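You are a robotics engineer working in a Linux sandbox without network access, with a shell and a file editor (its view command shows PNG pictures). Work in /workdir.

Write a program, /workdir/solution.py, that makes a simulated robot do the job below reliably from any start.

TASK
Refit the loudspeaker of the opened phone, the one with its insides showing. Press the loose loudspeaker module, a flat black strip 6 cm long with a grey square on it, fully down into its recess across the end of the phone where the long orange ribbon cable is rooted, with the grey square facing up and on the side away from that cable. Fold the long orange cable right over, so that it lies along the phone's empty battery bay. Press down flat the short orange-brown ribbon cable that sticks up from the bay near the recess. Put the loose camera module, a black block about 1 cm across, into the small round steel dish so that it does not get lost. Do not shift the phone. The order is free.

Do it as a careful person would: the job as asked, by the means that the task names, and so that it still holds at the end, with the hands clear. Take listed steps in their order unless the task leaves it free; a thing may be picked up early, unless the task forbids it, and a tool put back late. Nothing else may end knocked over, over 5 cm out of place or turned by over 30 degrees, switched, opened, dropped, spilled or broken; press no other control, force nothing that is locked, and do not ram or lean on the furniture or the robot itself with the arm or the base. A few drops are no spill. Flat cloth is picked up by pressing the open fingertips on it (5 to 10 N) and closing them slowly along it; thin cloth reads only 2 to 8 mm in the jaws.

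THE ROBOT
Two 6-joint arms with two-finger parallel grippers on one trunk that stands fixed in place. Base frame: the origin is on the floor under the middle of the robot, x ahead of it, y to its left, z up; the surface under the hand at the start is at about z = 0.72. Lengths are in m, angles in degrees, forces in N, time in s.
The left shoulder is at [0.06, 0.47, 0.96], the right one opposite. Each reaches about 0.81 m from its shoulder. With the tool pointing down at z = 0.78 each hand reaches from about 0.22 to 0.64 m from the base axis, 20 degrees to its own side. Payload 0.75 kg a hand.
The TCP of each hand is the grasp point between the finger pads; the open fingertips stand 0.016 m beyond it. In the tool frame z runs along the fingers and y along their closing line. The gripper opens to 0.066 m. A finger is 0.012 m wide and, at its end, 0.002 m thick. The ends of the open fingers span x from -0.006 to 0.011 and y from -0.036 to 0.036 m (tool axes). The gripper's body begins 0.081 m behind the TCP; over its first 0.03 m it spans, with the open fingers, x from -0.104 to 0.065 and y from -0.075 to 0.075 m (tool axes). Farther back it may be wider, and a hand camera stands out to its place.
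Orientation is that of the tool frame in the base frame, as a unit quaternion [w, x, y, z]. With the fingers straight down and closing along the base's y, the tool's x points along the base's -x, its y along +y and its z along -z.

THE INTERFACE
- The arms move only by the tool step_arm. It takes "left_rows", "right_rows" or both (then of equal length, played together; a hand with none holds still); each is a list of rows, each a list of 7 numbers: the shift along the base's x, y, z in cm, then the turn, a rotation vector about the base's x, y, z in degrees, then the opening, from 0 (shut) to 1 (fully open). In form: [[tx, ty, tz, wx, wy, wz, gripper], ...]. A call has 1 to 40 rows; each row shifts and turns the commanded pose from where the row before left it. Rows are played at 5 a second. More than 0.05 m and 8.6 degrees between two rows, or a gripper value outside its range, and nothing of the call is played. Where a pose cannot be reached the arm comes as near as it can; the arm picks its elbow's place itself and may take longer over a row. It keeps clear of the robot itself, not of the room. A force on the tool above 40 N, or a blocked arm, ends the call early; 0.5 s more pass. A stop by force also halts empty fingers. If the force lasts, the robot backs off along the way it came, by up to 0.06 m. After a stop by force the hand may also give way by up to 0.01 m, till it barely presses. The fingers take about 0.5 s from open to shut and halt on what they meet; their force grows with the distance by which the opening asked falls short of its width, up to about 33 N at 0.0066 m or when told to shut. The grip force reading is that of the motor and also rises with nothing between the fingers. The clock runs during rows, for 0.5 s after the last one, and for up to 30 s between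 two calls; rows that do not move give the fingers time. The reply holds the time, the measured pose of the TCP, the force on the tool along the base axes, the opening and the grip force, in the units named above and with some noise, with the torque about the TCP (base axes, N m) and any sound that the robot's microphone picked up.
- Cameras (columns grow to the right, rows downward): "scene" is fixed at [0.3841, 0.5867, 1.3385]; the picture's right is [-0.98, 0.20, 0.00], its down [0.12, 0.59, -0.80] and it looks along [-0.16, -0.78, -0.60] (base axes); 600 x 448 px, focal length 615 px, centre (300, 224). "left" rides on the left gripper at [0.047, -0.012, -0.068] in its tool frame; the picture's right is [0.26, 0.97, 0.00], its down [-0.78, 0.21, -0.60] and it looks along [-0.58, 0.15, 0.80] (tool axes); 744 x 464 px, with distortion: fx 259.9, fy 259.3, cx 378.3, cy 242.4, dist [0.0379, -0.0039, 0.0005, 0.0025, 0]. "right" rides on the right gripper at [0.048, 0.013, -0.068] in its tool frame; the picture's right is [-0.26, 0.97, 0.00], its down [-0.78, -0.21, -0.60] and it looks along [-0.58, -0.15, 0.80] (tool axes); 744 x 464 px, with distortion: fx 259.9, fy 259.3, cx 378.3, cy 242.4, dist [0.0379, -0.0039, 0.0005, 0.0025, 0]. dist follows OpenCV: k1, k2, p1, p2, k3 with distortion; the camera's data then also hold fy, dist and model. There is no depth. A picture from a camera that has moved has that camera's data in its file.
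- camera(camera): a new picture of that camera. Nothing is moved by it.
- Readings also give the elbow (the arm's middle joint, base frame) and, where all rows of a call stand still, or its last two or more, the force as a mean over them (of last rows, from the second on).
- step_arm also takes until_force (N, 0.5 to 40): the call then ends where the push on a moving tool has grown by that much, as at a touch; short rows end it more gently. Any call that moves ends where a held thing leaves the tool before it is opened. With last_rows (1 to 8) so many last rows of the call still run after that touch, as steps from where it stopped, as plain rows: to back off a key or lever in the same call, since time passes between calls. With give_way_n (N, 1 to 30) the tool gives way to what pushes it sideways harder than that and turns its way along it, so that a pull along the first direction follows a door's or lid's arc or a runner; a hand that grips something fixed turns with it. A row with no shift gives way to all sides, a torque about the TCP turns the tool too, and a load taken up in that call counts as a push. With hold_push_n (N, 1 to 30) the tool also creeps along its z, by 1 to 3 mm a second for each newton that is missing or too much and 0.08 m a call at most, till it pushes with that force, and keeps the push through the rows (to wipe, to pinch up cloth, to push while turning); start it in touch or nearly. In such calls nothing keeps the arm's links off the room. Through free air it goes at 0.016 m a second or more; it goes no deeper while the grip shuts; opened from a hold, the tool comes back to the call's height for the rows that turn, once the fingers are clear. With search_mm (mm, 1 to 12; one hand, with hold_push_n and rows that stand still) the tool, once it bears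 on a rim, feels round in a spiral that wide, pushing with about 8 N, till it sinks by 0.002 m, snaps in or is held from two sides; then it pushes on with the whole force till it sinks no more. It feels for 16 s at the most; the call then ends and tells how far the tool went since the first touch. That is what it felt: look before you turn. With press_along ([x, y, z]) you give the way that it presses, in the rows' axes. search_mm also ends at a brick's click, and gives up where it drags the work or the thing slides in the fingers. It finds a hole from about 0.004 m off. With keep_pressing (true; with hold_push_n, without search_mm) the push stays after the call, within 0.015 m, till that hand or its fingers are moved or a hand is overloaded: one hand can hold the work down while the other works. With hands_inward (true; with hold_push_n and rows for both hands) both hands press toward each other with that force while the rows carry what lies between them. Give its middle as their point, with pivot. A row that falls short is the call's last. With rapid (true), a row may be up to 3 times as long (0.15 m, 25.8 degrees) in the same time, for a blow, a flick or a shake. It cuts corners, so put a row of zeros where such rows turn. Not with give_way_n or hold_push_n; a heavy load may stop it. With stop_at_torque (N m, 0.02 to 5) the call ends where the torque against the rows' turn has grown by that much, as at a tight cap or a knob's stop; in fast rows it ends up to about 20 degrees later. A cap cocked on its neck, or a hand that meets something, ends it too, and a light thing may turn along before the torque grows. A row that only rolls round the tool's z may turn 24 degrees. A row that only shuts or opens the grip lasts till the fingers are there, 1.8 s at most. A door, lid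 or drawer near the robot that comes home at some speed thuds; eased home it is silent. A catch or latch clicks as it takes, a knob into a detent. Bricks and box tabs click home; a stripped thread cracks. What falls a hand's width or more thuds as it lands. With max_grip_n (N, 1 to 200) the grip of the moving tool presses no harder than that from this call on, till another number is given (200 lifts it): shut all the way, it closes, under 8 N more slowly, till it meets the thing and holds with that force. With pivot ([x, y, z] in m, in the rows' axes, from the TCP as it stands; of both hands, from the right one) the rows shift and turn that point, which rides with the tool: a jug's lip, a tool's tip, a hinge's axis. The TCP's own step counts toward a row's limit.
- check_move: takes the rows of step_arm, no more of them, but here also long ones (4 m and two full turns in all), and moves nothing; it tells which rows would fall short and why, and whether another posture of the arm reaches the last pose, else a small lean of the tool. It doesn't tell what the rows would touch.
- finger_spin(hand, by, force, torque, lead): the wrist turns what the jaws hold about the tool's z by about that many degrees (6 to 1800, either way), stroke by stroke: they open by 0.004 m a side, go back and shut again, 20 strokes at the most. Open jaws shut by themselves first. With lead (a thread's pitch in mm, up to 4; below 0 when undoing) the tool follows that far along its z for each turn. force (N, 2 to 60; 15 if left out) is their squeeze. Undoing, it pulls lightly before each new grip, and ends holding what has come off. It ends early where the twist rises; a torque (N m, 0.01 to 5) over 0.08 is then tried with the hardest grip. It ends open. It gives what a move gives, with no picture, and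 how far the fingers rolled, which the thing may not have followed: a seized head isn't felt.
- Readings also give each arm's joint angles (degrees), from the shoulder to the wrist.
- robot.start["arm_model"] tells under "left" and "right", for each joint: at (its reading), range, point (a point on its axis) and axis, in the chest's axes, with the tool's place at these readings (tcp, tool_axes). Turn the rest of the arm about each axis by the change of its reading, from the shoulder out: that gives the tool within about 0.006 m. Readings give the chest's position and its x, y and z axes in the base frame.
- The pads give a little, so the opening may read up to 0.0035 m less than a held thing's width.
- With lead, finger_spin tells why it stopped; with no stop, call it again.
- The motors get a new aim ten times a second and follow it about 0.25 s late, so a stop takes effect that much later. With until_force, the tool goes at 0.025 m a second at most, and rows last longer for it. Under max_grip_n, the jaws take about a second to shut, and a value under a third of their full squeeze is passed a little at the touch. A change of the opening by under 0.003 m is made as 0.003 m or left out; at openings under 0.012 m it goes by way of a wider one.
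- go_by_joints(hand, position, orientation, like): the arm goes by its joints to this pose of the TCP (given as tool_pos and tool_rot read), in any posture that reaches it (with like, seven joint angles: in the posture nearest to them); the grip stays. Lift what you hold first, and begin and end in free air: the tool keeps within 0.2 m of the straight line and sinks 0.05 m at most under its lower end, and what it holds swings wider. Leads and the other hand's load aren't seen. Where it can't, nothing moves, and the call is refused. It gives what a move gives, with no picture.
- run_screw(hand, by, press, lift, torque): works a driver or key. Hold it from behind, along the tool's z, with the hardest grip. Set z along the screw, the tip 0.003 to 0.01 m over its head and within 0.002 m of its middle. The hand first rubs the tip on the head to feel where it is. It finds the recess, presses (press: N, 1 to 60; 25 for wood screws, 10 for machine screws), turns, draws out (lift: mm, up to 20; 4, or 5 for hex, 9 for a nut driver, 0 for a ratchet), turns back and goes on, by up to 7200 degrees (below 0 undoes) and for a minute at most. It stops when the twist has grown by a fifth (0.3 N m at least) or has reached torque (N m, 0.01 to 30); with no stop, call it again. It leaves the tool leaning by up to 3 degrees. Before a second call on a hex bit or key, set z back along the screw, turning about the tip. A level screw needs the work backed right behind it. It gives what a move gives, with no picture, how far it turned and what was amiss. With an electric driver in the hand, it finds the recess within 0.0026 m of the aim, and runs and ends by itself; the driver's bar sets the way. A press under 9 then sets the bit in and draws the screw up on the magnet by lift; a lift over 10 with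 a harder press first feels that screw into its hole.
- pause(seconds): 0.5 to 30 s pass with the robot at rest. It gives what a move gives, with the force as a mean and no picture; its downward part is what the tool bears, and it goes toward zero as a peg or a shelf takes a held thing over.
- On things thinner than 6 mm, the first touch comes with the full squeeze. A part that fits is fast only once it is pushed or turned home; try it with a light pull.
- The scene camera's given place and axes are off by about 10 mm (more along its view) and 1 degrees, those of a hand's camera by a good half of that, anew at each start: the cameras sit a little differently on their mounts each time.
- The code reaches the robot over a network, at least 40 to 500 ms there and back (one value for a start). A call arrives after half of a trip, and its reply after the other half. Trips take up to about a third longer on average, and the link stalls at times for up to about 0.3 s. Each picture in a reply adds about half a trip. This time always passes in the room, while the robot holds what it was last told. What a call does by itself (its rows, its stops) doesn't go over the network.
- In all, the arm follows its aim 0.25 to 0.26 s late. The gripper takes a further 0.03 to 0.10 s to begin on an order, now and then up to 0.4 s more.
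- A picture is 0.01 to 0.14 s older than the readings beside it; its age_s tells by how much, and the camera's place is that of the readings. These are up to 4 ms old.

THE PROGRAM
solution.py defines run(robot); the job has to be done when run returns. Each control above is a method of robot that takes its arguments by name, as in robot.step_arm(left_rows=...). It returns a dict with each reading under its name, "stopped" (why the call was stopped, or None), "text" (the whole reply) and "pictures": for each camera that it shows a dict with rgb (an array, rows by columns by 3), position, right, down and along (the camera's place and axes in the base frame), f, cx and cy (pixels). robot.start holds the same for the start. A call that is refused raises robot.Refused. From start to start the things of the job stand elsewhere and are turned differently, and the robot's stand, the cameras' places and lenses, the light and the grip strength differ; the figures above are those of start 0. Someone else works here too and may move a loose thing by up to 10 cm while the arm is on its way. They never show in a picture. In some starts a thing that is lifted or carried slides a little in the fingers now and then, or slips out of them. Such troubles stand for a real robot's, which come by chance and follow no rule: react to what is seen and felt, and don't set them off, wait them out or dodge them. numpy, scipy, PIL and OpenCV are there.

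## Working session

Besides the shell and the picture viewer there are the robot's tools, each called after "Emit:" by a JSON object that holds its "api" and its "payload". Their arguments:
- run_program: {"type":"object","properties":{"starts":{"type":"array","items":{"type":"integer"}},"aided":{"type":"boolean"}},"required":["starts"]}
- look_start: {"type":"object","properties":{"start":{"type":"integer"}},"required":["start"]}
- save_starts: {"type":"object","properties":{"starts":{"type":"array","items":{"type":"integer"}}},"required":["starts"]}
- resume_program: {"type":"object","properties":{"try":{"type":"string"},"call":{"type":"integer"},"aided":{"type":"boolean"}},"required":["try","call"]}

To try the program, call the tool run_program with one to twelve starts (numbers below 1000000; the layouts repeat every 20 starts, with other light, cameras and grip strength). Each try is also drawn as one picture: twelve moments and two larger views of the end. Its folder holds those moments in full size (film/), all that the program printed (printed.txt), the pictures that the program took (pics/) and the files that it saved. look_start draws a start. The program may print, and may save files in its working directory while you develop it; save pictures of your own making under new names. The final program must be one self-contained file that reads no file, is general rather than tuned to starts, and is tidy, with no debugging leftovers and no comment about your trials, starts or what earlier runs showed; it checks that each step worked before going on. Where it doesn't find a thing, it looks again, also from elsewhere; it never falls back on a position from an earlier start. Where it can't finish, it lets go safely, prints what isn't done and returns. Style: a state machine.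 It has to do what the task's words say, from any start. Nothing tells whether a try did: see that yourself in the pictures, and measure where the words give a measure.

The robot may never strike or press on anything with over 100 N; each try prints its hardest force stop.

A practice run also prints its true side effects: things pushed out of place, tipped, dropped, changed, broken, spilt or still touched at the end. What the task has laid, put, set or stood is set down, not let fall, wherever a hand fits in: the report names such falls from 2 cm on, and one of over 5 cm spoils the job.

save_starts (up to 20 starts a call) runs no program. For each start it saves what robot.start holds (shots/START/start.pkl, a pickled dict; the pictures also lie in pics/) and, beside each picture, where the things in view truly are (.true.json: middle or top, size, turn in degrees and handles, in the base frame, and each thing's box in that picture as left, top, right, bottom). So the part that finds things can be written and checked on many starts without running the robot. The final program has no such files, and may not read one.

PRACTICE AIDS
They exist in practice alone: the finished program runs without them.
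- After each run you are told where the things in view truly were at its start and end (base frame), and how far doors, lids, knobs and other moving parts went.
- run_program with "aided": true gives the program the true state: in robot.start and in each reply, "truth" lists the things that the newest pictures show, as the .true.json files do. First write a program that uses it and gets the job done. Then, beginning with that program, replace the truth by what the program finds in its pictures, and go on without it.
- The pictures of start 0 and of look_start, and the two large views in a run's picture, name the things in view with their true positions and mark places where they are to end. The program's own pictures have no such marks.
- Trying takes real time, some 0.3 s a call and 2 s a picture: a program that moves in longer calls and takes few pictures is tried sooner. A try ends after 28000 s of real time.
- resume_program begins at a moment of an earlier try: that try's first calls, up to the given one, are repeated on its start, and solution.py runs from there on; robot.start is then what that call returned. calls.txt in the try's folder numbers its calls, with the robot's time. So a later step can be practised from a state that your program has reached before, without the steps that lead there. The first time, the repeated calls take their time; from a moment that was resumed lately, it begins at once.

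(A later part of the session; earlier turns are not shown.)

```bash
cd /workdir && ls && wc -l src/*.py core.py
```

```text
__pycache__
ba0.py
ba1.pkl
ba1.py
build.py
cache
cache.py
collect.py
core.py
dev.py
devrun.py
em.py
fing.py
g1.py
g2.py
id0.py
id1.py
id2.py
id3.py
lay.py
lg.py
lib.py
load.py
mont.py
pics
plot.py
rp.py
runs
shots
show.py
sm.py
solution.py
src
src_old_ctx2
src_old_ctx3
start0
t1.py
t10.py
t11.py
t12.py
t13.py
t14.py
t15.py
t16.py
t17.py
t18.py
t19.py
t2.py
t20.py
t21.py
t22.py
t23.py
t24.py
t25.py
t26.py
t27.py
t28.py
t3.py
t30.py
t31.py
t32.py
t33.py
t34.py
t35.py
t36.py
t37.py
t38.py
t4.py
t5.py
t6.py
t7.py
t8.py
t9.py
v
vis.py
    87 src/10_geometry.py
   259 src/20_views.py
   173 src/25_things.py
   305 src/30_arm.py
   251 src/40_bench.py
   308 src/50_job.py
  1386 core.py
  2769 total
```

```bash
cd /workdir && cat src/10_geometry.py src/20_views.py
```

```text
"""Refit a phone's loudspeaker, lay down its two ribbon cables and put its camera module in the dish.

Each hand calibrates its camera on its own fingertips and its joints on the grain of the table.
All lengths are in metres; angles are in radians unless a name says otherwise.
"""
import collections
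import functools
import itertools

import cv2
import numpy as np
from scipy.spatial.transform import Rotation

TABLE = 0.72
MM = 0.001
X, Y, Z = np.eye(3)


class Failed(Exception):
    """A step did not work; the message says what was seen."""


class Moved(Failed):
    """A thing is no longer where a move was planned for."""


# ---------------------------------------------------------------- geometry

def turn(vector):
    """Rotation matrix of a rotation vector."""
    return cv2.Rodrigues(np.array(vector, float))[0]


def turn_vector(matrix):
    return Rotation.from_matrix(matrix).as_rotvec()


def unit(vectors):
    vectors = np.asarray(vectors, float)
    return vectors / np.maximum(np.linalg.norm(vectors, axis=-1, keepdims=True), 1e-12)


def wrapped(angle, period=2 * np.pi):
    return (angle + period / 2) % period - period / 2


class Pose:
    """A rigid placement; `pose @ other` chains placements or maps points."""

    def __init__(self, R=np.eye(3), t=(0, 0, 0)):
        self.R, self.t = np.array(R, float), np.array(t, float)

    @classmethod
    def flat(cls, x, y, yaw, z=TABLE):
        return cls(turn(Z * yaw), (x, y, z))

    def __matmul__(self, other):
        if isinstance(other, Pose):
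            return Pose(self.R @ other.R, self.R @ other.t + self.t)
        return np.asarray(other, float) @ self.R.T + self.t

    def inv(self):
        return Pose(self.R.T, -self.t @ self.R)

    def moved(self, step):
        """Shifted by step[:3] and, if given, turned about its own origin by step[3:]."""
        return Pose(turn(step[3:]) @ self.R if len(step) > 3 else self.R, self.t + step[:3])

    def step_to(self, other):
        return np.r_[other.t - self.t, turn_vector(other.R @ self.R.T)]

    @property
    def yaw(self):
        return np.arctan2(self.R[1, 0], self.R[0, 0])


def solve(misfit, x, spread, softness=0.7, rounds=4):
    """Robust least squares: minimise misfit(x), with x expected within `spread` of zero."""
    x, prior = np.array(x, float), np.ones(len(x)) / np.square(spread)
    for _ in range(rounds):
        r = misfit(x)
        J = np.stack([(misfit(x + 1e-6 * e) - r) / 1e-6 for e in np.eye(len(x))], 1)
        scale = max(softness, 1.5 * np.median(np.abs(r))) if len(r) else softness
        weighted = J.T / (1 + (r / scale) ** 2)
        x -= np.linalg.solve(weighted @ J + np.diag(prior), weighted @ r + prior * x)
    return x


# ---------------------------------------------------------------- pictures

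TIP = Pose(t=(0.0035, 0, 0.016))        # middle of the fingers' ends, in the tool frame
TIP_HALF_WIDTH = 4.9 * MM
TIP_THICKNESS = 2.1 * MM
FULL_OPENING = 0.066
OUTER_EDGE = np.array([0.205, 0.43, -1])    # run of a finger's edges, back from its end
INNER_EDGE = np.array([-0.354, 0.096, -1])


def sample(image, pixels):
    """Values of a one-channel float image at these pixels; NaN outside it."""
    flat = pixels.reshape(1, -1, 2).astype(np.float32)
    parts = [cv2.remap(image, flat[:, i:i + 30000], None, cv2.INTER_LINEAR, borderValue=np.nan)
             for i in range(0, flat.shape[1], 30000)]
    return np.concatenate(parts, 1).reshape(pixels.shape[:-1])


def blurred(image, sigma, weight=None):
    if weight is None:
        return cv2.GaussianBlur(image, (0, 0), sigma)
    return blurred(image * weight, sigma) / (blurred(weight, sigma) + 1e-6)


def disc(size):
    return cv2.getStructuringElement(cv2.MORPH_ELLIPSE, (size, size))


def given_place(picture):
    axes = np.array([picture["right"], picture["down"], picture["along"]]).T
    return Pose(Rotation.from_matrix(axes).as_matrix(), picture["position"])


class Grid:
    """A level raster of points around the origin of `frame`; rows run along its x, columns along its y."""

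    def __init__(self, frame, half_x, half_y, cell):
        self.frame, self.cell = frame, cell
        self.half = np.array([round(half_x / cell), round(half_y / cell)])

    def at(self, cells):
        xy = (np.asarray(cells, float) - self.half) * self.cell
        return self.frame @ np.concatenate([xy, np.zeros_like(xy[..., :1])], -1)

    def cell_of(self, points):
        return (self.frame.inv() @ points)[..., :2] / self.cell + self.half

    def points(self):
        return self.at(np.moveaxis(np.indices(2 * self.half + 1), 0, -1))


class View:
    """A hand camera's picture, with the camera's true pose once that is known."""

    def __init__(self, picture, arm, joints):
        self.arm, self.joints, self.opening = arm, joints, arm.opening
        self.pose = given_place(picture)
        self.focal = np.array([picture["f"], picture.get("fy", picture["f"])])
        self.centre = np.array([picture["cx"], picture["cy"]]) - 0.5
        self.dist = np.array(picture.get("dist", np.zeros(5)), float)
        self.rgb = picture["rgb"].astype(np.float32)
        self.grey = self.rgb.mean(2)
        self._sort_pixels()

    def _sort_pixels(self):
        """Take the table's colour as the reference for tint and brightness, and mask the bare table."""
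        smooth = blurred(self.rgb, 1.2) + 4
        level = smooth.mean(2)
        red, blue = np.log(smooth[..., 0] / smooth[..., 1]), np.log(smooth[..., 2] / smooth[..., 1])
        sandy = (level > 0.5 * np.percentile(level, 90)) & (red - blue > 0.2)
        if sandy.sum() < 1000:
            sandy = level >= np.percentile(level, 90)
        self.table_level = np.median(level[sandy])
        self.red = red - np.median(red[sandy])
        self.yellow = blue / min(np.median(blue[sandy]), -0.1)
        self.light = level / self.table_level
        tan = blurred(self.rgb[..., :2].mean(2) - self.rgb[..., 2], 0.7)
        self.tan = np.clip(tan / max(np.median(tan[sandy]), 10), -0.2, 1)
        wood = (np.abs(self.red) < 0.13) & (self.yellow > 0.3) & (self.yellow < 1.7) & (self.light > 0.4)
        wood = cv2.morphologyEx(wood.astype(np.uint8), cv2.MORPH_OPEN, disc(5))
        _, labels, stats, _ = cv2.connectedComponentsWithStats(1 - wood)
        speck = stats[:, cv2.CC_STAT_AREA] < 500
        speck[np.unique(labels[self.light < 0.3])] = False
        self.wood = (wood | speck[labels]).astype(np.float32)

    @property
    def cell(self):
        """What one pixel covers on the table below the camera."""
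        return (self.pose.t[2] - TABLE) / self.focal[0]

    def project(self, points, pose=None):
        local = (pose or self.pose).inv() @ points
        depth = np.maximum(local[..., 2], 1e-3)
        x, y = local[..., 0] / depth, local[..., 1] / depth
        k1, k2, p1, p2, _ = self.dist
        r = np.minimum(x * x + y * y, 6)
        gain = 1 + k1 * r + k2 * r * r
        bent = np.stack([x * gain + 2 * p1 * x * y + p2 * (r + 2 * x * x),
                         y * gain + 2 * p2 * x * y + p1 * (r + 2 * y * y)], -1)
        return bent * self.focal + self.centre

    def rays(self, pixels):
        bent = ((np.asarray(pixels, float) - self.centre) / self.focal).reshape(-1, 1, 2)
        straight = cv2.undistortPointsIter(bent, np.eye(3), self.dist, None, None, (3, 20, 1e-9)).reshape(-1, 2)
        return np.c_[straight, np.ones(len(straight))]

    def ground(self, rays, pose=None, z=TABLE):
        pose = pose or self.pose
        way = rays @ pose.R.T
        return pose.t + way * ((z - pose.t[2]) / np.minimum(way[:, 2], -1e-3))[:, None]

    def from_above(self, grid, *images):
        """The images as they would look on the grid; NaN where the picture does not reach."""
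        pixels = self.project(grid.points()).astype(np.float32)
        return [cv2.remap(image, pixels, None, cv2.INTER_LINEAR, borderValue=(np.nan,) * 3) for image in images]

    def detail(self, points):
        """How many pixels cover a square millimetre of the table at these points."""
        away = points - self.pose.t
        depth = np.maximum(away @ self.pose.R[:, 2], 0.5 * np.linalg.norm(away, axis=-1))
        return (self.focal[0] * MM) ** 2 * np.abs(away[..., 2]) / depth ** 3

    def clear(self):
        """1 where the hand's own fingers do not hide the room."""
        mask = np.ones(self.grey.shape, np.uint8)
        for side in (-1, 1):
            rings = []
            for back, front, rear, inner, outer in ((0, 4.9, -4.9, 0, 2.1), (35, 15, -17.5, 3, 17.5),
                                                    (50, 22, -23, 4, 32), (75, 24, -27, 4, 36), (100, 24, -27, 4, 36)):
                rings.append([(x * MM, side * (self.opening / 2 + y * MM), -back * MM)
                              for x in (front, rear) for y in (inner, outer)])
            for near, far in zip(rings, rings[1:]):
                corners = np.array(near + far)
                spans = np.linspace(corners[:, None], corners[None], 9).reshape(-1, 3)
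                spans = spans[(self.arm.mount.inv() @ spans)[:, 2] > 0.008]
                if len(spans):
                    pixels = np.clip(self.project(spans, self.arm.mount), -3000, 3000)
                    cv2.fillConvexPoly(mask, cv2.convexHull(np.round(pixels).astype(np.int32)), 0)
        return cv2.erode(mask, disc(5)).astype(np.float32)


class Edges:
    """Points on the edges of a thing, each with the edge's run and the direction to its brighter side."""

    def __init__(self, lines, spacing):
        rows = []
        for start, end, brighter in lines:
            start, end = np.array(start, float), np.array(end, float)
            count = max(2, round(np.linalg.norm(end - start) / spacing))
            rows += [(start + (end - start) * (k + 1) / (count + 1), unit(end - start), unit(brighter))
                     for k in range(count)]
        self.points, self.run, self.brighter = np.moveaxis(np.array(rows), 1, 0)

    def seen(self, view, camera):
        """Pixels and pixel normals of the edges, for a camera placed in the thing's frame."""
        pixels = view.project(self.points, camera)
        normals = unit(view.project(self.points + 1e-4 * self.run, camera) - pixels)[:, ::-1] * (1, -1)
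        side = ((view.project(self.points + 1e-4 * self.brighter, camera) - pixels) * normals).sum(1)
        return pixels, normals * np.where(side < 0, -1, 1)[:, None]

    def find(self, view, image, camera, reach, least, clear=None):
        """Look across each edge for the rise in brightness; gives a misfit function and who was found."""
        pixels, normals = self.seen(view, camera)
        steps = np.arange(-reach - 1.5, reach + 1.6, 0.5)
        profile = sample(image, pixels[:, None] + normals[:, None] * steps[:, None])
        rise, steps = np.nan_to_num(profile[:, 4:] - profile[:, :-4], nan=-1), steps[2:-2]
        best = (rise * (1 - 0.3 * (steps / reach) ** 2))[:, 1:-1].argmax(1) + 1
        before, peak, after = (rise[np.arange(len(best)), best + k] for k in (-1, 0, 1))
        offset = steps[best] + 0.25 * np.clip((before - after) / np.minimum(before - 2 * peak + after, -1e-9), -2, 2)
        visible = np.isfinite(profile).all(1) if clear is None else sample(clear, pixels) > 0.99
        found = visible & (peak > least) & (peak > 0.9 * np.maximum(before, after))
        marks, normals = (pixels + normals * offset[:, None])[found], normals[found]
        return lambda pose: ((view.project(self.points[found], pose) - marks) * normals).sum(1), found, visible


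def finger_edges(opening):
    lines = []
    for side in (-1, 1):
        mirror = np.array([1, side, 1])
        front = np.array([TIP_HALF_WIDTH, opening / 2, 0]) * mirror
        rear = front * (-1, 1, 1)
        outer = front + Y * side * TIP_THICKNESS
        lines += [(front, rear, Z - Y * side), (outer, outer + 0.025 * OUTER_EDGE * mirror, X + Y * side),
                  (rear, rear + 0.025 * INNER_EDGE * mirror, -X - Y * side)]
    return Edges(lines, 1.5 * MM)


def find_mount(views, nominal):
    """The camera's pose in the fingertip frame, from the fingers' outline in pictures at one opening."""
    view, edges = views[0], finger_edges(views[0].opening)
    image = np.minimum(np.max([v.grey / v.table_level for v in views], 0), 0.85).astype(np.float32)
    pixels, normals = edges.seen(view, nominal)
    shift = np.zeros(3)
    for span, step, across in ((0.02, 0.002, 5), (0.003, 0.0007, 2.5)):
        ticks = np.arange(-span, span + 1e-9, step)
        shifts = shift + np.array(list(itertools.product(ticks, ticks, 2 * ticks))) @ nominal.R.T
        pixels, soft = view.project(edges.points - shifts[:, None], nominal), blurred(image, across / 2)
        contrast = sample(soft, pixels + normals * across) - sample(soft, pixels - normals * across)
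        shift = shifts[np.nan_to_num(contrast).mean(1).argmax()]
    step = np.r_[shift, 0, 0, 0]
    for reach in (5, 3, 2):
        misfit, found, _ = edges.find(view, image, nominal.moved(step), reach, 0.06)
        step = solve(lambda s: misfit(nominal.moved(s)), step, [0.03] * 3 + [0.025] * 3, 0.4)
    if (np.abs(misfit(nominal.moved(step))) < 0.7).sum() < 0.6 * len(found):
        raise Failed("the fingertips are not clear in the picture")
    return nominal.moved(step)


def match_grain(first, second, search):
    """Rays of the same marks in the table's grain, as seen in two views."""
    none, half = np.zeros((0, 3)), 10
    low = min(first, second, key=lambda v: v.cell)
    cell, span = max(first.cell, second.cell), 1.5 * (low.pose.t[2] - TABLE)
    grid = Grid(Pose(t=(*low.ground(Z[None])[0, :2], TABLE)), span, span, cell)
    textures, masks = [], []
    for view in (first, second):
        shade = blurred(np.log(view.rgb[..., :2].mean(2) + 10), 0.6 * cell / view.cell)
        shade, mask = np.nan_to_num(view.from_above(grid, shade, cv2.erode(view.wood, disc(5))))
        mask = (mask > 0.99).astype(np.float32)
        textures.append((blurred(shade, 0.8, mask) - blurred(shade, 5, mask)) * mask)
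        masks.append(cv2.blur(mask, (2 * half + 1,) * 2))
    usable = ((masks[0] > 0.9) & (masks[1] > 0.7)).astype(np.uint8)
    corners = cv2.goodFeaturesToTrack(textures[0], 200, 0.003, 9, mask=usable, blockSize=7)
    if corners is None:
        return none, none
    reach = int(search / cell) + 2
    here, there = (np.pad(texture, half + reach) for texture in textures)
    size, pairs = 2 * half + 1, []
    for col, row in corners.reshape(-1, 2).astype(int):
        score = cv2.matchTemplate(there[row:row + size + 2 * reach, col:col + size + 2 * reach],
                                  here[row + reach:row + reach + size, col + reach:col + reach + size],
                                  cv2.TM_CCOEFF_NORMED)
        i, j = np.unravel_index(score.argmax(), score.shape)
        if score[i, j] < 0.6 or min(i, j) == 0 or max(i, j) == 2 * reach:
            continue
        w = score[i - 1:i + 2, j - 1:j + 2]
        skew = (w[2, 2] + w[0, 0] - w[0, 2] - w[2, 0]) / 4
        bend = np.array([[w[2, 1] + w[0, 1] - 2 * w[1, 1], skew], [skew, w[1, 2] + w[1, 0] - 2 * w[1, 1]]])
        if np.linalg.eigvalsh(bend).max() < -0.015:
            fine = np.linalg.solve(bend, [w[0, 1] - w[2, 1], w[1, 0] - w[1, 2]]) / 2
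            pairs.append([row, col, row + i - reach + fine[0], col + j - reach + fine[1]])
    if len(pairs) < 10:
        return none, none
    pairs = np.array(pairs)
    _, agree = cv2.findHomography(pairs[:, :2], pairs[:, 2:], cv2.USAC_MAGSAC, 1.5)
    if agree is None or agree.sum() < 10:
        return none, none
    pairs = pairs[agree.ravel() > 0]
    local = first.pose.inv() @ grid.at(pairs[:, :2]), second.pose.inv() @ grid.at(pairs[:, 2:])
    return [points / points[:, 2:] for points in local]


def grain_misfit(view, pose, rays, other_pose, other_rays):
    """By how many pixels the table marks of one view miss their twins in another."""
    local = other_pose.inv() @ view.ground(rays, pose)
    return ((local[:, :2] / local[:, 2:] - other_rays[:, :2]) * view.focal).ravel()
```

```bash
cd /workdir && cat src/25_things.py
```

```text
# ---------------------------------------------------------------- things

# How far a fit may move a thing that lies on the table, may be tilted, is known closely, is held, or may have slid in the grip.
LYING = [4 * MM, 4 * MM, 0.2 * MM, 0.001, 0.001, 0.15]
TILTED = [3 * MM, 3 * MM, 2 * MM, 0.1, 0.1, 0.05]
NEAR = [2 * MM, 2 * MM, 0.4 * MM, 0.0015, 0.0015, 0.02]
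HELD = [1.5 * MM, 1.5 * MM, 1.5 * MM, 0.04, 0.04, 0.04]
SLID = [0.005 * MM, 1.5 * MM, 1.5 * MM, 0.05, 0.0001, 0.0001]


def box(x0, x1, y0, y1):
    return [(x0, y0), (x1, y0), (x1, y1), (x0, y1)]


class Shape(Edges):
    """A thing's look: anticlockwise outlines in mm, each with its height and +1 if it is bright inside, -1 if dark.

    The thing's frame has its origin on the surface that it lies on.
    """

    def __init__(self, name, outlines, cell, turns, contrast, tan=0.0, solid=False, slack=0.4 * MM, least=1.1,
                 lying=LYING):
        self.name, self.cell, self.turns, self.contrast, self.tan = name, cell, turns, contrast, tan
        self.outlines, self.slack, self.least, self.lying, lines = outlines, slack, least, lying, []
        for corners, height, inside in outlines:
            corners = np.array([(x, y, height) for x, y in corners]) * MM
            lines += [(a, b, inside * np.cross(Z, b - a)) for a, b in zip(corners, np.roll(corners, -1, 0))]
        super().__init__(lines, cell)
        self.tops, self.height = self.points.copy(), np.median(self.points[:, 2])
        self.walls = np.zeros(len(self.points), bool)
        self.walls[:len(Edges(lines[:len(outlines[0][0])], cell).points)] = solid

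    def image(self, view):
        """Brightness, mixed with how much the colour is that of the table."""
        return self.tan * view.tan + (1 - self.tan) * np.minimum(view.grey / view.table_level, 1.1)

    def slopes(self, view, grid):
        """Rise of the image along the grid's axes, capped at the thing's contrast, and where the view tells it."""
        image = blurred(self.image(view), max(0.5 * grid.cell / view.cell, 0.3))
        image, clear = view.from_above(grid, image, view.clear)
        slope = np.nan_to_num(np.stack(np.gradient(blurred(image, 0.8)))) * 4 / self.contrast
        weight = cv2.erode((np.nan_to_num(clear) > 0.99).astype(np.float32), disc(5)) * view.detail(grid.points())
        return slope / np.maximum(np.hypot(*slope), 1) * weight, weight

    def search(self, views, centre, span, count=4):
        """The likeliest level poses at the centre's height and within `span` of it, each with its score."""
        grid = Grid(Pose(t=centre + Z * self.height), span[0], span[1], self.cell)
        slope, weight = map(sum, zip(*(self.slopes(view, grid) for view in views)))
        slope = (slope / (weight + 0.05 * min(weight.max(), 4) + 1e-9)).astype(np.float32)
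        half = int(np.hypot(*self.tops[:, :2].T).max() / self.cell) + 2
        best, best_yaw = np.zeros_like(weight), np.zeros_like(weight)
        for yaw in np.arange(self.turns) * 2 * np.pi / self.turns:
            R = turn(Z * yaw)
            cells = tuple(np.round(self.tops @ R.T / self.cell).astype(int).T[:2] + half)
            score = 0
            for part, rise in zip(slope, (self.brighter @ R.T).T):
                kernel = np.zeros((2 * half + 1,) * 2, np.float32)
                np.add.at(kernel, cells, rise / len(rise))
                score = score + cv2.filter2D(part, -1, kernel, borderType=cv2.BORDER_CONSTANT)
            best_yaw[score > best] = yaw
            best = np.maximum(best, score)
        poses = []
        while len(poses) < count and best.max() > 0.2:
            cell = np.unravel_index(best.argmax(), best.shape)
            poses.append((Pose.flat(*grid.at(cell)[:2], best_yaw[cell], centre[2]), best.max()))
            cv2.circle(best, (int(cell[1]), int(cell[0])), max(half // 3, 5), 0, -1)
        return poses

    def fit(self, view, guess, spread, reach=2 * MM):
        """Refine a pose on one view; gives it with the shares of the edges that are in view and that fit.

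        `spread` tells how far it may shift along and turn about the thing's own axes.
        """
        image, clear, step = self.image(view), view.clear, np.zeros(6)
        camera = guess.inv() @ view.pose
        eye = camera.t
        self.points = self.tops.copy()
        self.points[self.walls & (((eye - self.tops) * self.brighter).sum(1) > 0), 2] = 0
        scale = view.focal[0] / np.linalg.norm(eye)
        wide = np.clip(reach * scale, 2, 9)
        for pixels in (wide, max(wide / 2, 2), 2):
            misfit, found, visible = self.find(view, image, Pose().moved(step).inv() @ camera, round(pixels),
                                               0.2 * self.contrast, clear)
            if found.sum() < 8:
                return guess, visible.mean(), 0.0
            step = solve(lambda s: misfit(Pose().moved(s).inv() @ camera), step, 3 * np.array(spread), 0.4)
        pose = guess @ Pose().moved(step)
        close = np.abs(misfit(pose.inv() @ view.pose)) < max(0.9, self.slack * scale)
        return pose, visible.mean(), close.sum() / max(visible.sum(), 1)

    def locate(self, views, centre, span):
        """The thing's pose as these views show it, or None."""
        best, best_merit = None, self.least
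        for guess, score in self.search(views, np.array(centre), span):
            near = sorted(views, key=lambda view: -view.detail(guess.t))
            fits = [fit for fit in (self.fit(view, guess, self.lying) for view in near) if fit[1] > 0.55][:3]
            if fits and score + np.median([fit[2] for fit in fits]) > best_merit:
                best, best_merit = max(fits, key=lambda fit: fit[2])[0], score + np.median([fit[2] for fit in fits])
        return best


# The phone's frame is that of the seated loudspeaker: x runs from its grey square to the long cable, y along the phone.
PHONE = Shape("phone", [
    (box(-7.5, -1.5, 14.9, 20.9), 1.5, -1),     # printed code and dark strips in the battery bay
    (box(9.7, 16.2, 22.8, 81.4), 1.5, -1),
    (box(-20.8, -14.8, 83.7, 94.8), 1.5, -1),
    (box(20.2, 25.6, 22.6, 34.6), 1.5, -1),
    (box(20.5, 25.6, 68.7, 86.3), 1.5, -1),
    (box(-12.9, -6.2, 102.1, 120.9), 5.1, 1),   # shields on the main board
    (box(-3.3, 9.9, 107.2, 121.3), 5.1, 1),
    (box(-2.5, 5.1, 99.3, 105.6), 4.8, 1),
    (box(11.9, 24.5, 101.2, 122.9), 4.9, 1),
    (box(-29.6, -13.5, 115.6, 121.8), 5.1, 1),
], cell=2 * MM, turns=120, contrast=0.35)
PHONE_CLOSE = Shape("phone", PHONE.outlines, cell=1 * MM, turns=1, contrast=0.35)
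SCREW_POSTS = np.array([(-27, -8.3, 2), (-0.8, 6.8, 2), (14.2, 6.9, 2), (18.3, -5.5, 2)]) * MM    # brass, in the recess
SPEAKER_OUTLINE = [(-29.8, -7.5), (-26.5, -10.5), (19.8, -10.5), (21.3, -8.1), (27.8, -8), (29.5, -5.6), (29.8, 3.9),
                   (21.3, 10.5), (-29.8, 10.5)]
GREY_SQUARE = [(-24, -8.6), (-7.9, -8.6), (-5.4, -6), (-5.4, 6.5), (-24, 6.5)]
SPEAKER = Shape("loudspeaker", [(SPEAKER_OUTLINE, 2.8, -1), (GREY_SQUARE, 3.2, 1)],
                cell=1.5 * MM, turns=72, contrast=0.35, solid=True)
SQUARE = Shape("grey square", [(GREY_SQUARE, 3.2, 1)], cell=0.8 * MM, turns=1, contrast=0.2)
MODULE_OUTLINE = [(3.9, -3.9), (3.9, 3.9), (-3.8, 3.9), (-3.8, 2.5), (-7.5, 4.3), (-7.3, 0.3), (-3.9, -2.7), (-3.9, -3.9)]
MODULE = Shape("camera module", [(MODULE_OUTLINE, 3.3, -1)], cell=1 * MM, turns=24, contrast=0.9, tan=0.5, solid=True, least=0.95)
DISH = Shape("dish", [([(35 * np.cos(a), 35 * np.sin(a)) for a in np.arange(36) * np.pi / 18], 16.0, -1)],
             cell=2 * MM, turns=1, contrast=0.6, tan=1.0, slack=1.2 * MM, lying=LYING[:5] + [0.001])
DISH_FLOOR, DISH_FLOOR_RADIUS = 1.5 * MM, 21 * MM


def dark_spot_in_dish(view, dish):
    """The area of the largest small dark spot on the dish's floor."""
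    grid = Grid(dish.moved(Z * (DISH_FLOOR + 2 * MM)), 0.035, 0.035, 0.5 * MM)
    grey, clear = np.nan_to_num(view.from_above(grid, blurred(view.grey, 0.8), view.clear))
    floor = np.linalg.norm((grid.points() - dish.t)[..., :2], axis=-1) < DISH_FLOOR_RADIUS
    dark = (grey < 0.7 * cv2.morphologyEx(grey, cv2.MORPH_CLOSE, disc(29))) & floor & (clear > 0.99)
    stats = cv2.connectedComponentsWithStats(cv2.morphologyEx(dark.astype(np.uint8), cv2.MORPH_OPEN, disc(7)))[2]
    return stats[1:, cv2.CC_STAT_AREA].max(initial=0) * grid.cell ** 2


class Cable:
    """A ribbon hinged on the phone. Its angle counts from lying flat along the bay."""

    def __init__(self, name, root, hinge_yaw, skew, length, width):
        self.name, self.skew, self.length, self.width = name, skew, length, width
        self.hinge = Pose(turn(Z * hinge_yaw), np.array(root) * MM)

    def point(self, distance, angle):
        """A point of the ribbon's middle line, in the phone's frame."""
        return self.hinge @ np.multiply.outer(distance, (self.skew, np.cos(angle), np.sin(angle)))

    def angle(self, views, phone):
        """The angle at which the ribbon's outer part best covers the orange in these views, and how well it does.

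        A view counts only where it shows the ribbon's face.
        """
        angles, distances = np.radians(np.arange(-4, 160)), np.linspace(0.45, 0.9, 12) * self.length
        line = np.array([self.point(distances, angle) for angle in angles])
        across = np.array([-0.8, -0.3, 0, 0.3, 0.8])[:, None, None, None] * self.width * self.hinge.R[:, 0]
        score, weight = 0, 0.3
        for view in views:
            pixels = view.project(phone @ (line + across))
            sideways = unit(np.gradient(pixels[2], axis=1))[..., ::-1] * (1, -1)
            face = np.clip(np.abs(((pixels[3] - pixels[1]) * sideways).sum(-1)) / 3 - 0.3, 0, 1)
            face *= (sample(view.clear, pixels) > 0.99).all(0)
            orange = np.clip(np.nan_to_num(sample(view.red, pixels)) / 0.25, 0, 1)
            score += (face * (orange[1:4].mean(0) - orange[[0, 4]].mean(0) / 2)).mean(1)
            weight += face.mean(1)
        return angles[(score / weight).argmax()], (score / weight).max()


LONG_CABLE = Cable("long cable", (28.8, 12, 7), np.radians(9.5), 0.15, 88 * MM, 8 * MM)
SHORT_CABLE = Cable("short cable", (-22, 13, 3), 0, 0, 36 * MM, 10 * MM)
```

```bash
cd /workdir && cat src/30_arm.py
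```

```text
# ---------------------------------------------------------------- arms

JOINTS = [0, 1, 3, 4, 5, 6]                             # the readings that belong to real joints
TIP_CORNER = 6.3 * MM                                   # from the middle of a finger's end to where it touches
WRIST_BACK = 0.216                                      # from the fingertips to the wrist's centre
STIFFNESS = np.array([150, 200, 340, 90, 90, 22])       # N m per radian
FRICTION = np.radians([0.15, 1.3, 0.35, 0.25, 0.35, 0.25])  # how far each joint trails its command
JITTER = np.radians([0.1, 0.25, 0.4, 0.15, 0.3, 0.2])   # scatter of where each joint comes to rest
SPARE = np.radians([4, 3, 20, 4, 4, 12])                # kept from each joint's limits
BODY_FRONT, BODY_TOP = 0.187, 0.92                      # the platform that the arms stand on
HAND_CORNERS = np.array([(x, y, z) for x, y in ((-0.107, -0.03), (-0.107, 0.03), (0.075, -0.04), (0.075, 0.04), (0, -0.08), (0, 0.08))
                         for z in (-0.1, -0.17)])
OFFSET_SPREAD = np.r_[np.radians([0.5, 0.5, 0.5, 4, 4, 6, 0.4, 0.4]), [4 * MM] * 3, [1 * MM] * 3]


def stance(point, heading, lean):
    """Fingertip pose with a level closing line and the lowest part of the fingers' ends at this point.

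    At heading 0 the camera is on the far side of the hand; a positive lean swings the fingers its way.
    """
    R = turn(Z * heading) @ turn(-Y * lean) @ np.diag([1, -1, -1])
    ahead = TIP_HALF_WIDTH * np.clip(lean / 0.4, -0.8, 0.8)
    return Pose(R, np.add(point, turn(Z * heading) @ (ahead, 0, TIP_CORNER * abs(np.sin(lean)))))


class Arm:
    """One arm, steered by the true pose of its fingertips in spite of friction and false readings."""

    def __init__(self, robot, side):
        self.robot, self.side = robot, side
        self.sign = 1 if side == "left" else -1
        model, chest = robot.start["arm_model"][side], np.array(robot.start["chest position"])
        self.zero, self.limits = np.radians(model["at"])[JOINTS], np.radians(model["range"])[JOINTS]
        self.pivots, self.axes = np.array(model["point"])[JOINTS] + chest, unit(model["axis"])[JOINTS]
        self.shoulder = self.pivots[1]
        self.rest, self.ready = stance((0.36, 0.32 * self.sign, 1.0), np.pi, 0), stance((0.38, 0.1 * self.sign, 0.93), np.pi, 0)
        tool_axes = Rotation.from_matrix(np.array(model["tool_axes"]).T).as_matrix()
        self.tool = Pose(tool_axes, chest + model["tcp"])
        self.offsets = np.zeros(14)     # six joints, tilt and shift of the arm's foot, shift of the fingers
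        self.gaps, self.gap = [], np.zeros(6)
        self._take(robot.start)
        self.given_mount = self.mount = self._read_tip().inv() @ given_place(robot.start["pictures"][side])
        self.command, self.grip = self.joints.copy(), self.opening
        self._forget_trail()

    def _forget_trail(self):
        """Each joint comes to rest off its command by a sag and by its friction; both are learnt on the way."""
        self.trail = np.stack([np.zeros(6), FRICTION], 1)
        self.trail_doubt = np.array([np.diag([np.radians(1.5), f / 4]) ** 2 for f in FRICTION])

    # -- kinematics

    def forward(self, joints):
        """Fingertip pose and Jacobian for these joint angles."""
        chain, axes, pivots = Pose(), [], []
        for axis, pivot, angle in zip(self.axes, self.pivots, joints - self.zero):
            axes.append(chain.R @ axis)
            pivots.append(chain @ pivot)
            R = turn(axis * angle)
            chain = chain @ Pose(R, pivot - R @ pivot)
        tip = chain @ self.tool @ TIP
        return tip, np.vstack([np.cross(axes, tip.t - pivots).T, np.transpose(axes)])

    def inverse(self, tip, seed):
        """Joint angles near `seed` that give this fingertip pose, or None."""
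        joints = np.array(seed)
        for _ in range(40):
            pose, J = self.forward(joints)
            error = pose.step_to(tip)
            if np.abs(error).max() < 1e-5:
                return joints
            step = np.linalg.solve(J.T @ J + 1e-6 * np.eye(6), J.T @ error)
            joints += step * min(1, 0.3 / np.abs(step).max())
        return None

    def _corrections(self, offsets):
        tilt = turn((*offsets[6:8], 0))
        return Pose(tilt, self.shoulder - tilt @ self.shoulder + offsets[8:11]), Pose(t=offsets[11:])

    def modelled(self, joints, offsets=None):
        """The true pose of the fingertips at these joint readings."""
        offsets = self.offsets if offsets is None else offsets
        foot, fingers = self._corrections(offsets)
        return foot @ self.forward(joints + offsets[:6])[0] @ fingers

    @property
    def tip(self):
        return self.modelled(self.joints)

    def joints_for(self, tip, seed=None):
        """The joint readings at which the fingertips truly have this pose, or None."""
        foot, fingers = self._corrections(self.offsets)
        if seed is None:
            reach = tip.t - self.shoulder
            swing = np.arctan2(-self.sign * reach[1], reach[0])
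            seed = np.array([swing, 0.4, 1.5, 0, 1.1, wrapped(swing + np.pi + self.sign * tip.yaw)])
        joints = self.inverse(foot.inv() @ tip @ fingers.inv(), seed + self.offsets[:6])
        return None if joints is None else seed + wrapped(joints - self.offsets[:6] - seed)

    def reaches(self, tip, least_spare=SPARE):
        """The joint readings for this pose if it is within easy reach and clear of the robot's body, else None."""
        if np.linalg.norm(tip @ (-Z * WRIST_BACK) - self.shoulder) > 0.65:
            return None
        joints = self.joints_for(tip)
        if joints is None:
            return None
        spare = np.minimum(joints - self.limits[:, 0], self.limits[:, 1] - joints)
        corners = self.forward(joints)[0] @ HAND_CORNERS
        clear = (corners[:, 0] > BODY_FRONT) | (corners[:, 2] > BODY_TOP)
        clear &= (tip @ HAND_CORNERS)[:, 2] > TABLE + 0.028
        return joints if (spare > least_spare).all() and clear.all() else None

    # -- readings

    def _read_tip(self):
        w, x, y, z = self.reply[self.side + "_tool_rot"]
        return Pose(Rotation.from_quat([x, y, z, w]).as_matrix(), self.reply[self.side + "_tool_pos"]) @ TIP

    def _take(self, reply):
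        self.reply = reply
        coarse = np.radians(reply[self.side + "_joint angles"])[JOINTS]
        tip = self._read_tip()
        fine = self.inverse(tip.moved(self.gap[:3] + tip.R @ self.gap[3:]), coarse)
        self.joints = coarse if fine is None else fine
        self.opening = reply[self.side + "_gripper_width"]
        self.force = np.array(reply[self.side + "_ft_force"])

    def _learn_gap(self, tip):
        """The readings miss the pose that comes with a picture by a fixed shift in base axes and one in tool axes."""
        self.gaps.append(np.c_[np.eye(3), tip.R, np.clip(tip.t - self._read_tip().t, -3 * MM, 3 * MM)])
        rows = np.vstack(self.gaps + [0.2 * np.eye(6, 7)])
        self.gap = np.linalg.lstsq(rows[:, :6], rows[:, 6], rcond=None)[0]

    @property
    def holding(self):
        return self.grip == 0 and self.opening > 2 * MM

    def photograph(self):
        picture = self.robot.camera(camera=self.side)["pictures"][self.side]
        tip = given_place(picture) @ self.given_mount.inv()
        self._learn_gap(tip)
        joints = self.inverse(tip, self.joints)
        if joints is not None:
            self.joints = joints
        view = View(picture, self, self.joints)
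        view.pose = self.tip @ self.mount
        return view

    # -- motion

    def _play(self, commands, **options):
        """Send the motors through these joint commands, one row each or more where the step is long."""
        commands = np.clip(commands, *(self.limits + (0.01, -0.01)).T)
        rows, before = [], self.forward(self.command)[0] @ TIP.inv()
        for command in commands:
            after = self.forward(command)[0] @ TIP.inv()
            step = before.step_to(after)
            parts = int(max(np.linalg.norm(step[:3]) / 0.048, np.linalg.norm(step[3:]) / 0.145)) + 1
            row = [*(step[:3] * 100 / parts), *np.degrees(step[3:] / parts), np.clip(self.grip / FULL_OPENING, 0, 1)]
            rows += [[float(value) for value in row]] * parts
            before = after
        self.command = commands[-1]
        for first in range(0, len(rows), 40):
            self._take(self.robot.step_arm(**{self.side + "_rows": rows[first:first + 40]}, **options))
            if self.reply["stopped"] or "out of reach" in self.reply["text"]:
                self.command = self.joints.copy()
                self._forget_trail()
                raise Failed(f"the {self.side} arm did not get there: {self.reply['stopped'] or 'out of reach'}")

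    def _learn_trail(self, goal, way, travel):
        """Update each joint's sag and friction from how far it missed its goal."""
        for k in np.flatnonzero(np.abs(way) > 0.5):
            row, doubt = np.array([1, -way[k]]), self.trail_doubt[k]
            doubt += np.diag([np.radians(0.02) + 0.02 * travel, FRICTION[k] * (0.02 + 0.2 * min(travel, 1))]) ** 2
            gain = doubt @ row / (row @ doubt @ row + JITTER[k] ** 2)
            self.trail[k] = np.clip(self.trail[k] + gain * (self.joints[k] - goal[k]),
                                    (-0.07, 0.3 * FRICTION[k]), (0.07, 2 * FRICTION[k]))
            doubt -= np.outer(gain, row @ doubt)

    def _path(self, tips, pace):
        """Joint goals, one a row, that take the fingertips along straight lines through these poses."""
        goals, place = [self.joints], self.tip.t
        for tip in tips:
            first, last = goals[-1], self.joints_for(tip)
            if last is None:
                raise Failed(f"the {self.side} arm cannot reach {tip.t.round(3)}")
            roll = first[5] + wrapped(last[5] - first[5])
            last[5] = roll if abs(roll) < np.radians(190) else wrapped(roll)
            last = np.clip(last, *self.limits.T)
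            count = int(max(np.linalg.norm(tip.t - place) / pace, np.abs(last - first).max() / min(8 * pace, 0.13))) + 1
            for share in np.arange(1, count) / count:
                between = first + share * (last - first)
                straight = self.joints_for(Pose(self.modelled(between).R, place + share * (tip.t - place)), between)
                goals.append(between if straight is None else straight)
            goals.append(last)
            place = tip.t
        return goals

    def follow(self, tips, pace=0.02, free=True):
        """Move the fingertips through these poses, `pace` a row, pushing each joint through its friction."""
        goals = self._path(tips, pace)
        sag, friction = self.trail.T
        way, anchor, commands = np.zeros(6), goals[0], []
        for goal in goals[1:]:
            moving = np.abs(goal - anchor) > np.radians(0.025)
            way, anchor = np.where(moving, np.sign(goal - anchor), way), np.where(moving, goal, anchor)
            commands.append(goal - sag + way * friction)
        eased = goals[-1] - sag + way * friction * (1, 0.3, 0.7, 1, 1, 1)
        self._play(commands + [commands[-1]] * 2 + [eased] * free)
        if free:
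            self._learn_trail(goals[-1], way, np.linalg.norm((goals[-1] - goals[0])[:5]))

    def go(self, tip, pace=0.02, within=2 * MM, within_height=1.3 * MM):
        """Move to this pose and correct until the fingertips rest that close to it, sideways and in height."""
        if np.linalg.norm(self.tip.t - tip.t) > 2 * MM:
            self.follow([tip], pace)
        for _ in range(24):
            error = self.tip.step_to(tip)
            aside = np.linalg.norm(error[:2])
            if abs(error[2]) > max(within, 1.3 * MM) or aside > 4 * MM or np.linalg.norm(error[3:]) > 0.05:
                self.follow([tip], pace)
            elif aside > within or abs(error[5]) * 0.03 > 0.5 * within or abs(error[2]) > max(within, within_height):
                self._nudge(error)
            else:
                return
        if np.linalg.norm(self.tip.t - tip.t) > 2 * MM + within:
            raise Failed(f"the {self.side} hand does not settle at {tip.t.round(3)}")

    def _nudge(self, error):
        """Take out most of a small error: sideways with the wrist, whose joints stick least, in height with the shoulder."""
        J, share = self.forward(self.joints)[1], np.array([0.2, 0, 0, 1, 1, 1])
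        step = 0.6 * share * (np.linalg.pinv(J[[0, 1, 5]] * share) @ error[[0, 1, 5]])
        step[1] = 0.5 * error[2] / J[2, 1]
        self._play([self.command + step])

    def touch_down(self, tip):
        """Lower the fingertips onto the surface that is expected at this pose; gives how much higher they stop."""
        self.follow([tip.moved(Z * MM)], 5 * MM, free=False)
        for _ in range(5):
            before = self.tip.t[2]
            self._play([self.command + self._yield(-Z * 2)] * 2)
            if before - self.tip.t[2] < 0.25 * MM:
                break
        return self.tip.t[2] - tip.t[2]

    def lift_off(self):
        """Leave a surface by the shoulder alone, so that the fingertips do not drag on it."""
        self._play([self.joints - self.trail[:, 0] - np.eye(6)[1] * (self.trail[1, 1] + 0.015)] * 2)

    def _yield(self, force):
        """By how much the joints' commands must lead for the fingertips to exert this force."""
        return self.forward(self.joints)[1][:3].T @ force / STIFFNESS

    def press(self, force):
        """From a light touch, push down until the force reads about this much."""
        for _ in range(6):
            missing = min(force - self.force[2], 35 - np.linalg.norm(self.force))
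            if missing < 3:
                return
            self._play([self.command + self._yield(-Z * min(missing / 2, 8))] * 4)

    def set_opening(self, width, **options):
        self.grip = width
        self._play([self.command] * 3, **options)

    def park(self):
        """Go to a resting place off to the side, from free air; this also makes the motors' aim known again."""
        tool, self.command = self.rest @ TIP.inv(), self.inverse(self.rest, self.joints_for(self.rest))
        x, y, z, w = Rotation.from_matrix(tool.R).as_quat().tolist()
        self._take(self.robot.go_by_joints(hand=self.side, position=tool.t.tolist(), orientation=[w, x, y, z],
                                           like=np.degrees(np.insert(self.command, 2, 0)).tolist()))
        self._forget_trail()


def calibrate(arms, views):
    """Find each camera's mount, then the offsets under which all views agree on the table's grain."""
    own = [[view for view in views if view.arm is arm] for arm in arms]
    for arm, group in zip(arms, own):
        arm.mount = find_mount(group, arm.given_mount)
    pairs = [pair for group in own for pair in itertools.combinations(group, 2)] + list(zip(*own))

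    def cameras(offsets):
        return {view: arm.modelled(view.joints, part) @ arm.mount
                for arm, group, part in zip(arms, own, np.split(offsets, 2)) for view in group}

    def misfit(offsets):
        poses = cameras(offsets)
        return np.concatenate([grain_misfit(a, poses[a], rays, poses[b], twins) for a, b, rays, twins in matches])

    offsets = np.concatenate([arm.offsets for arm in arms])
    for search in (0.04, 0.02, 0.003):
        for view, pose in cameras(offsets).items():
            view.pose = pose
        matches = [(a, b, *match_grain(a, b, search)) for a, b in pairs]
        matches = [match for match in matches if len(match[2])]
        if len(matches) < len(views):
            raise Failed("too little of the table's grain was matched")
        offsets = solve(misfit, offsets, np.tile(OFFSET_SPREAD, 2), rounds=6)
    if np.median(np.abs(misfit(offsets))) > 0.8:
        raise Failed("the views do not agree")
    for view, pose in cameras(offsets).items():
        view.pose = pose
    for arm, part in zip(arms, np.split(offsets, 2)):
        arm.offsets = part
```

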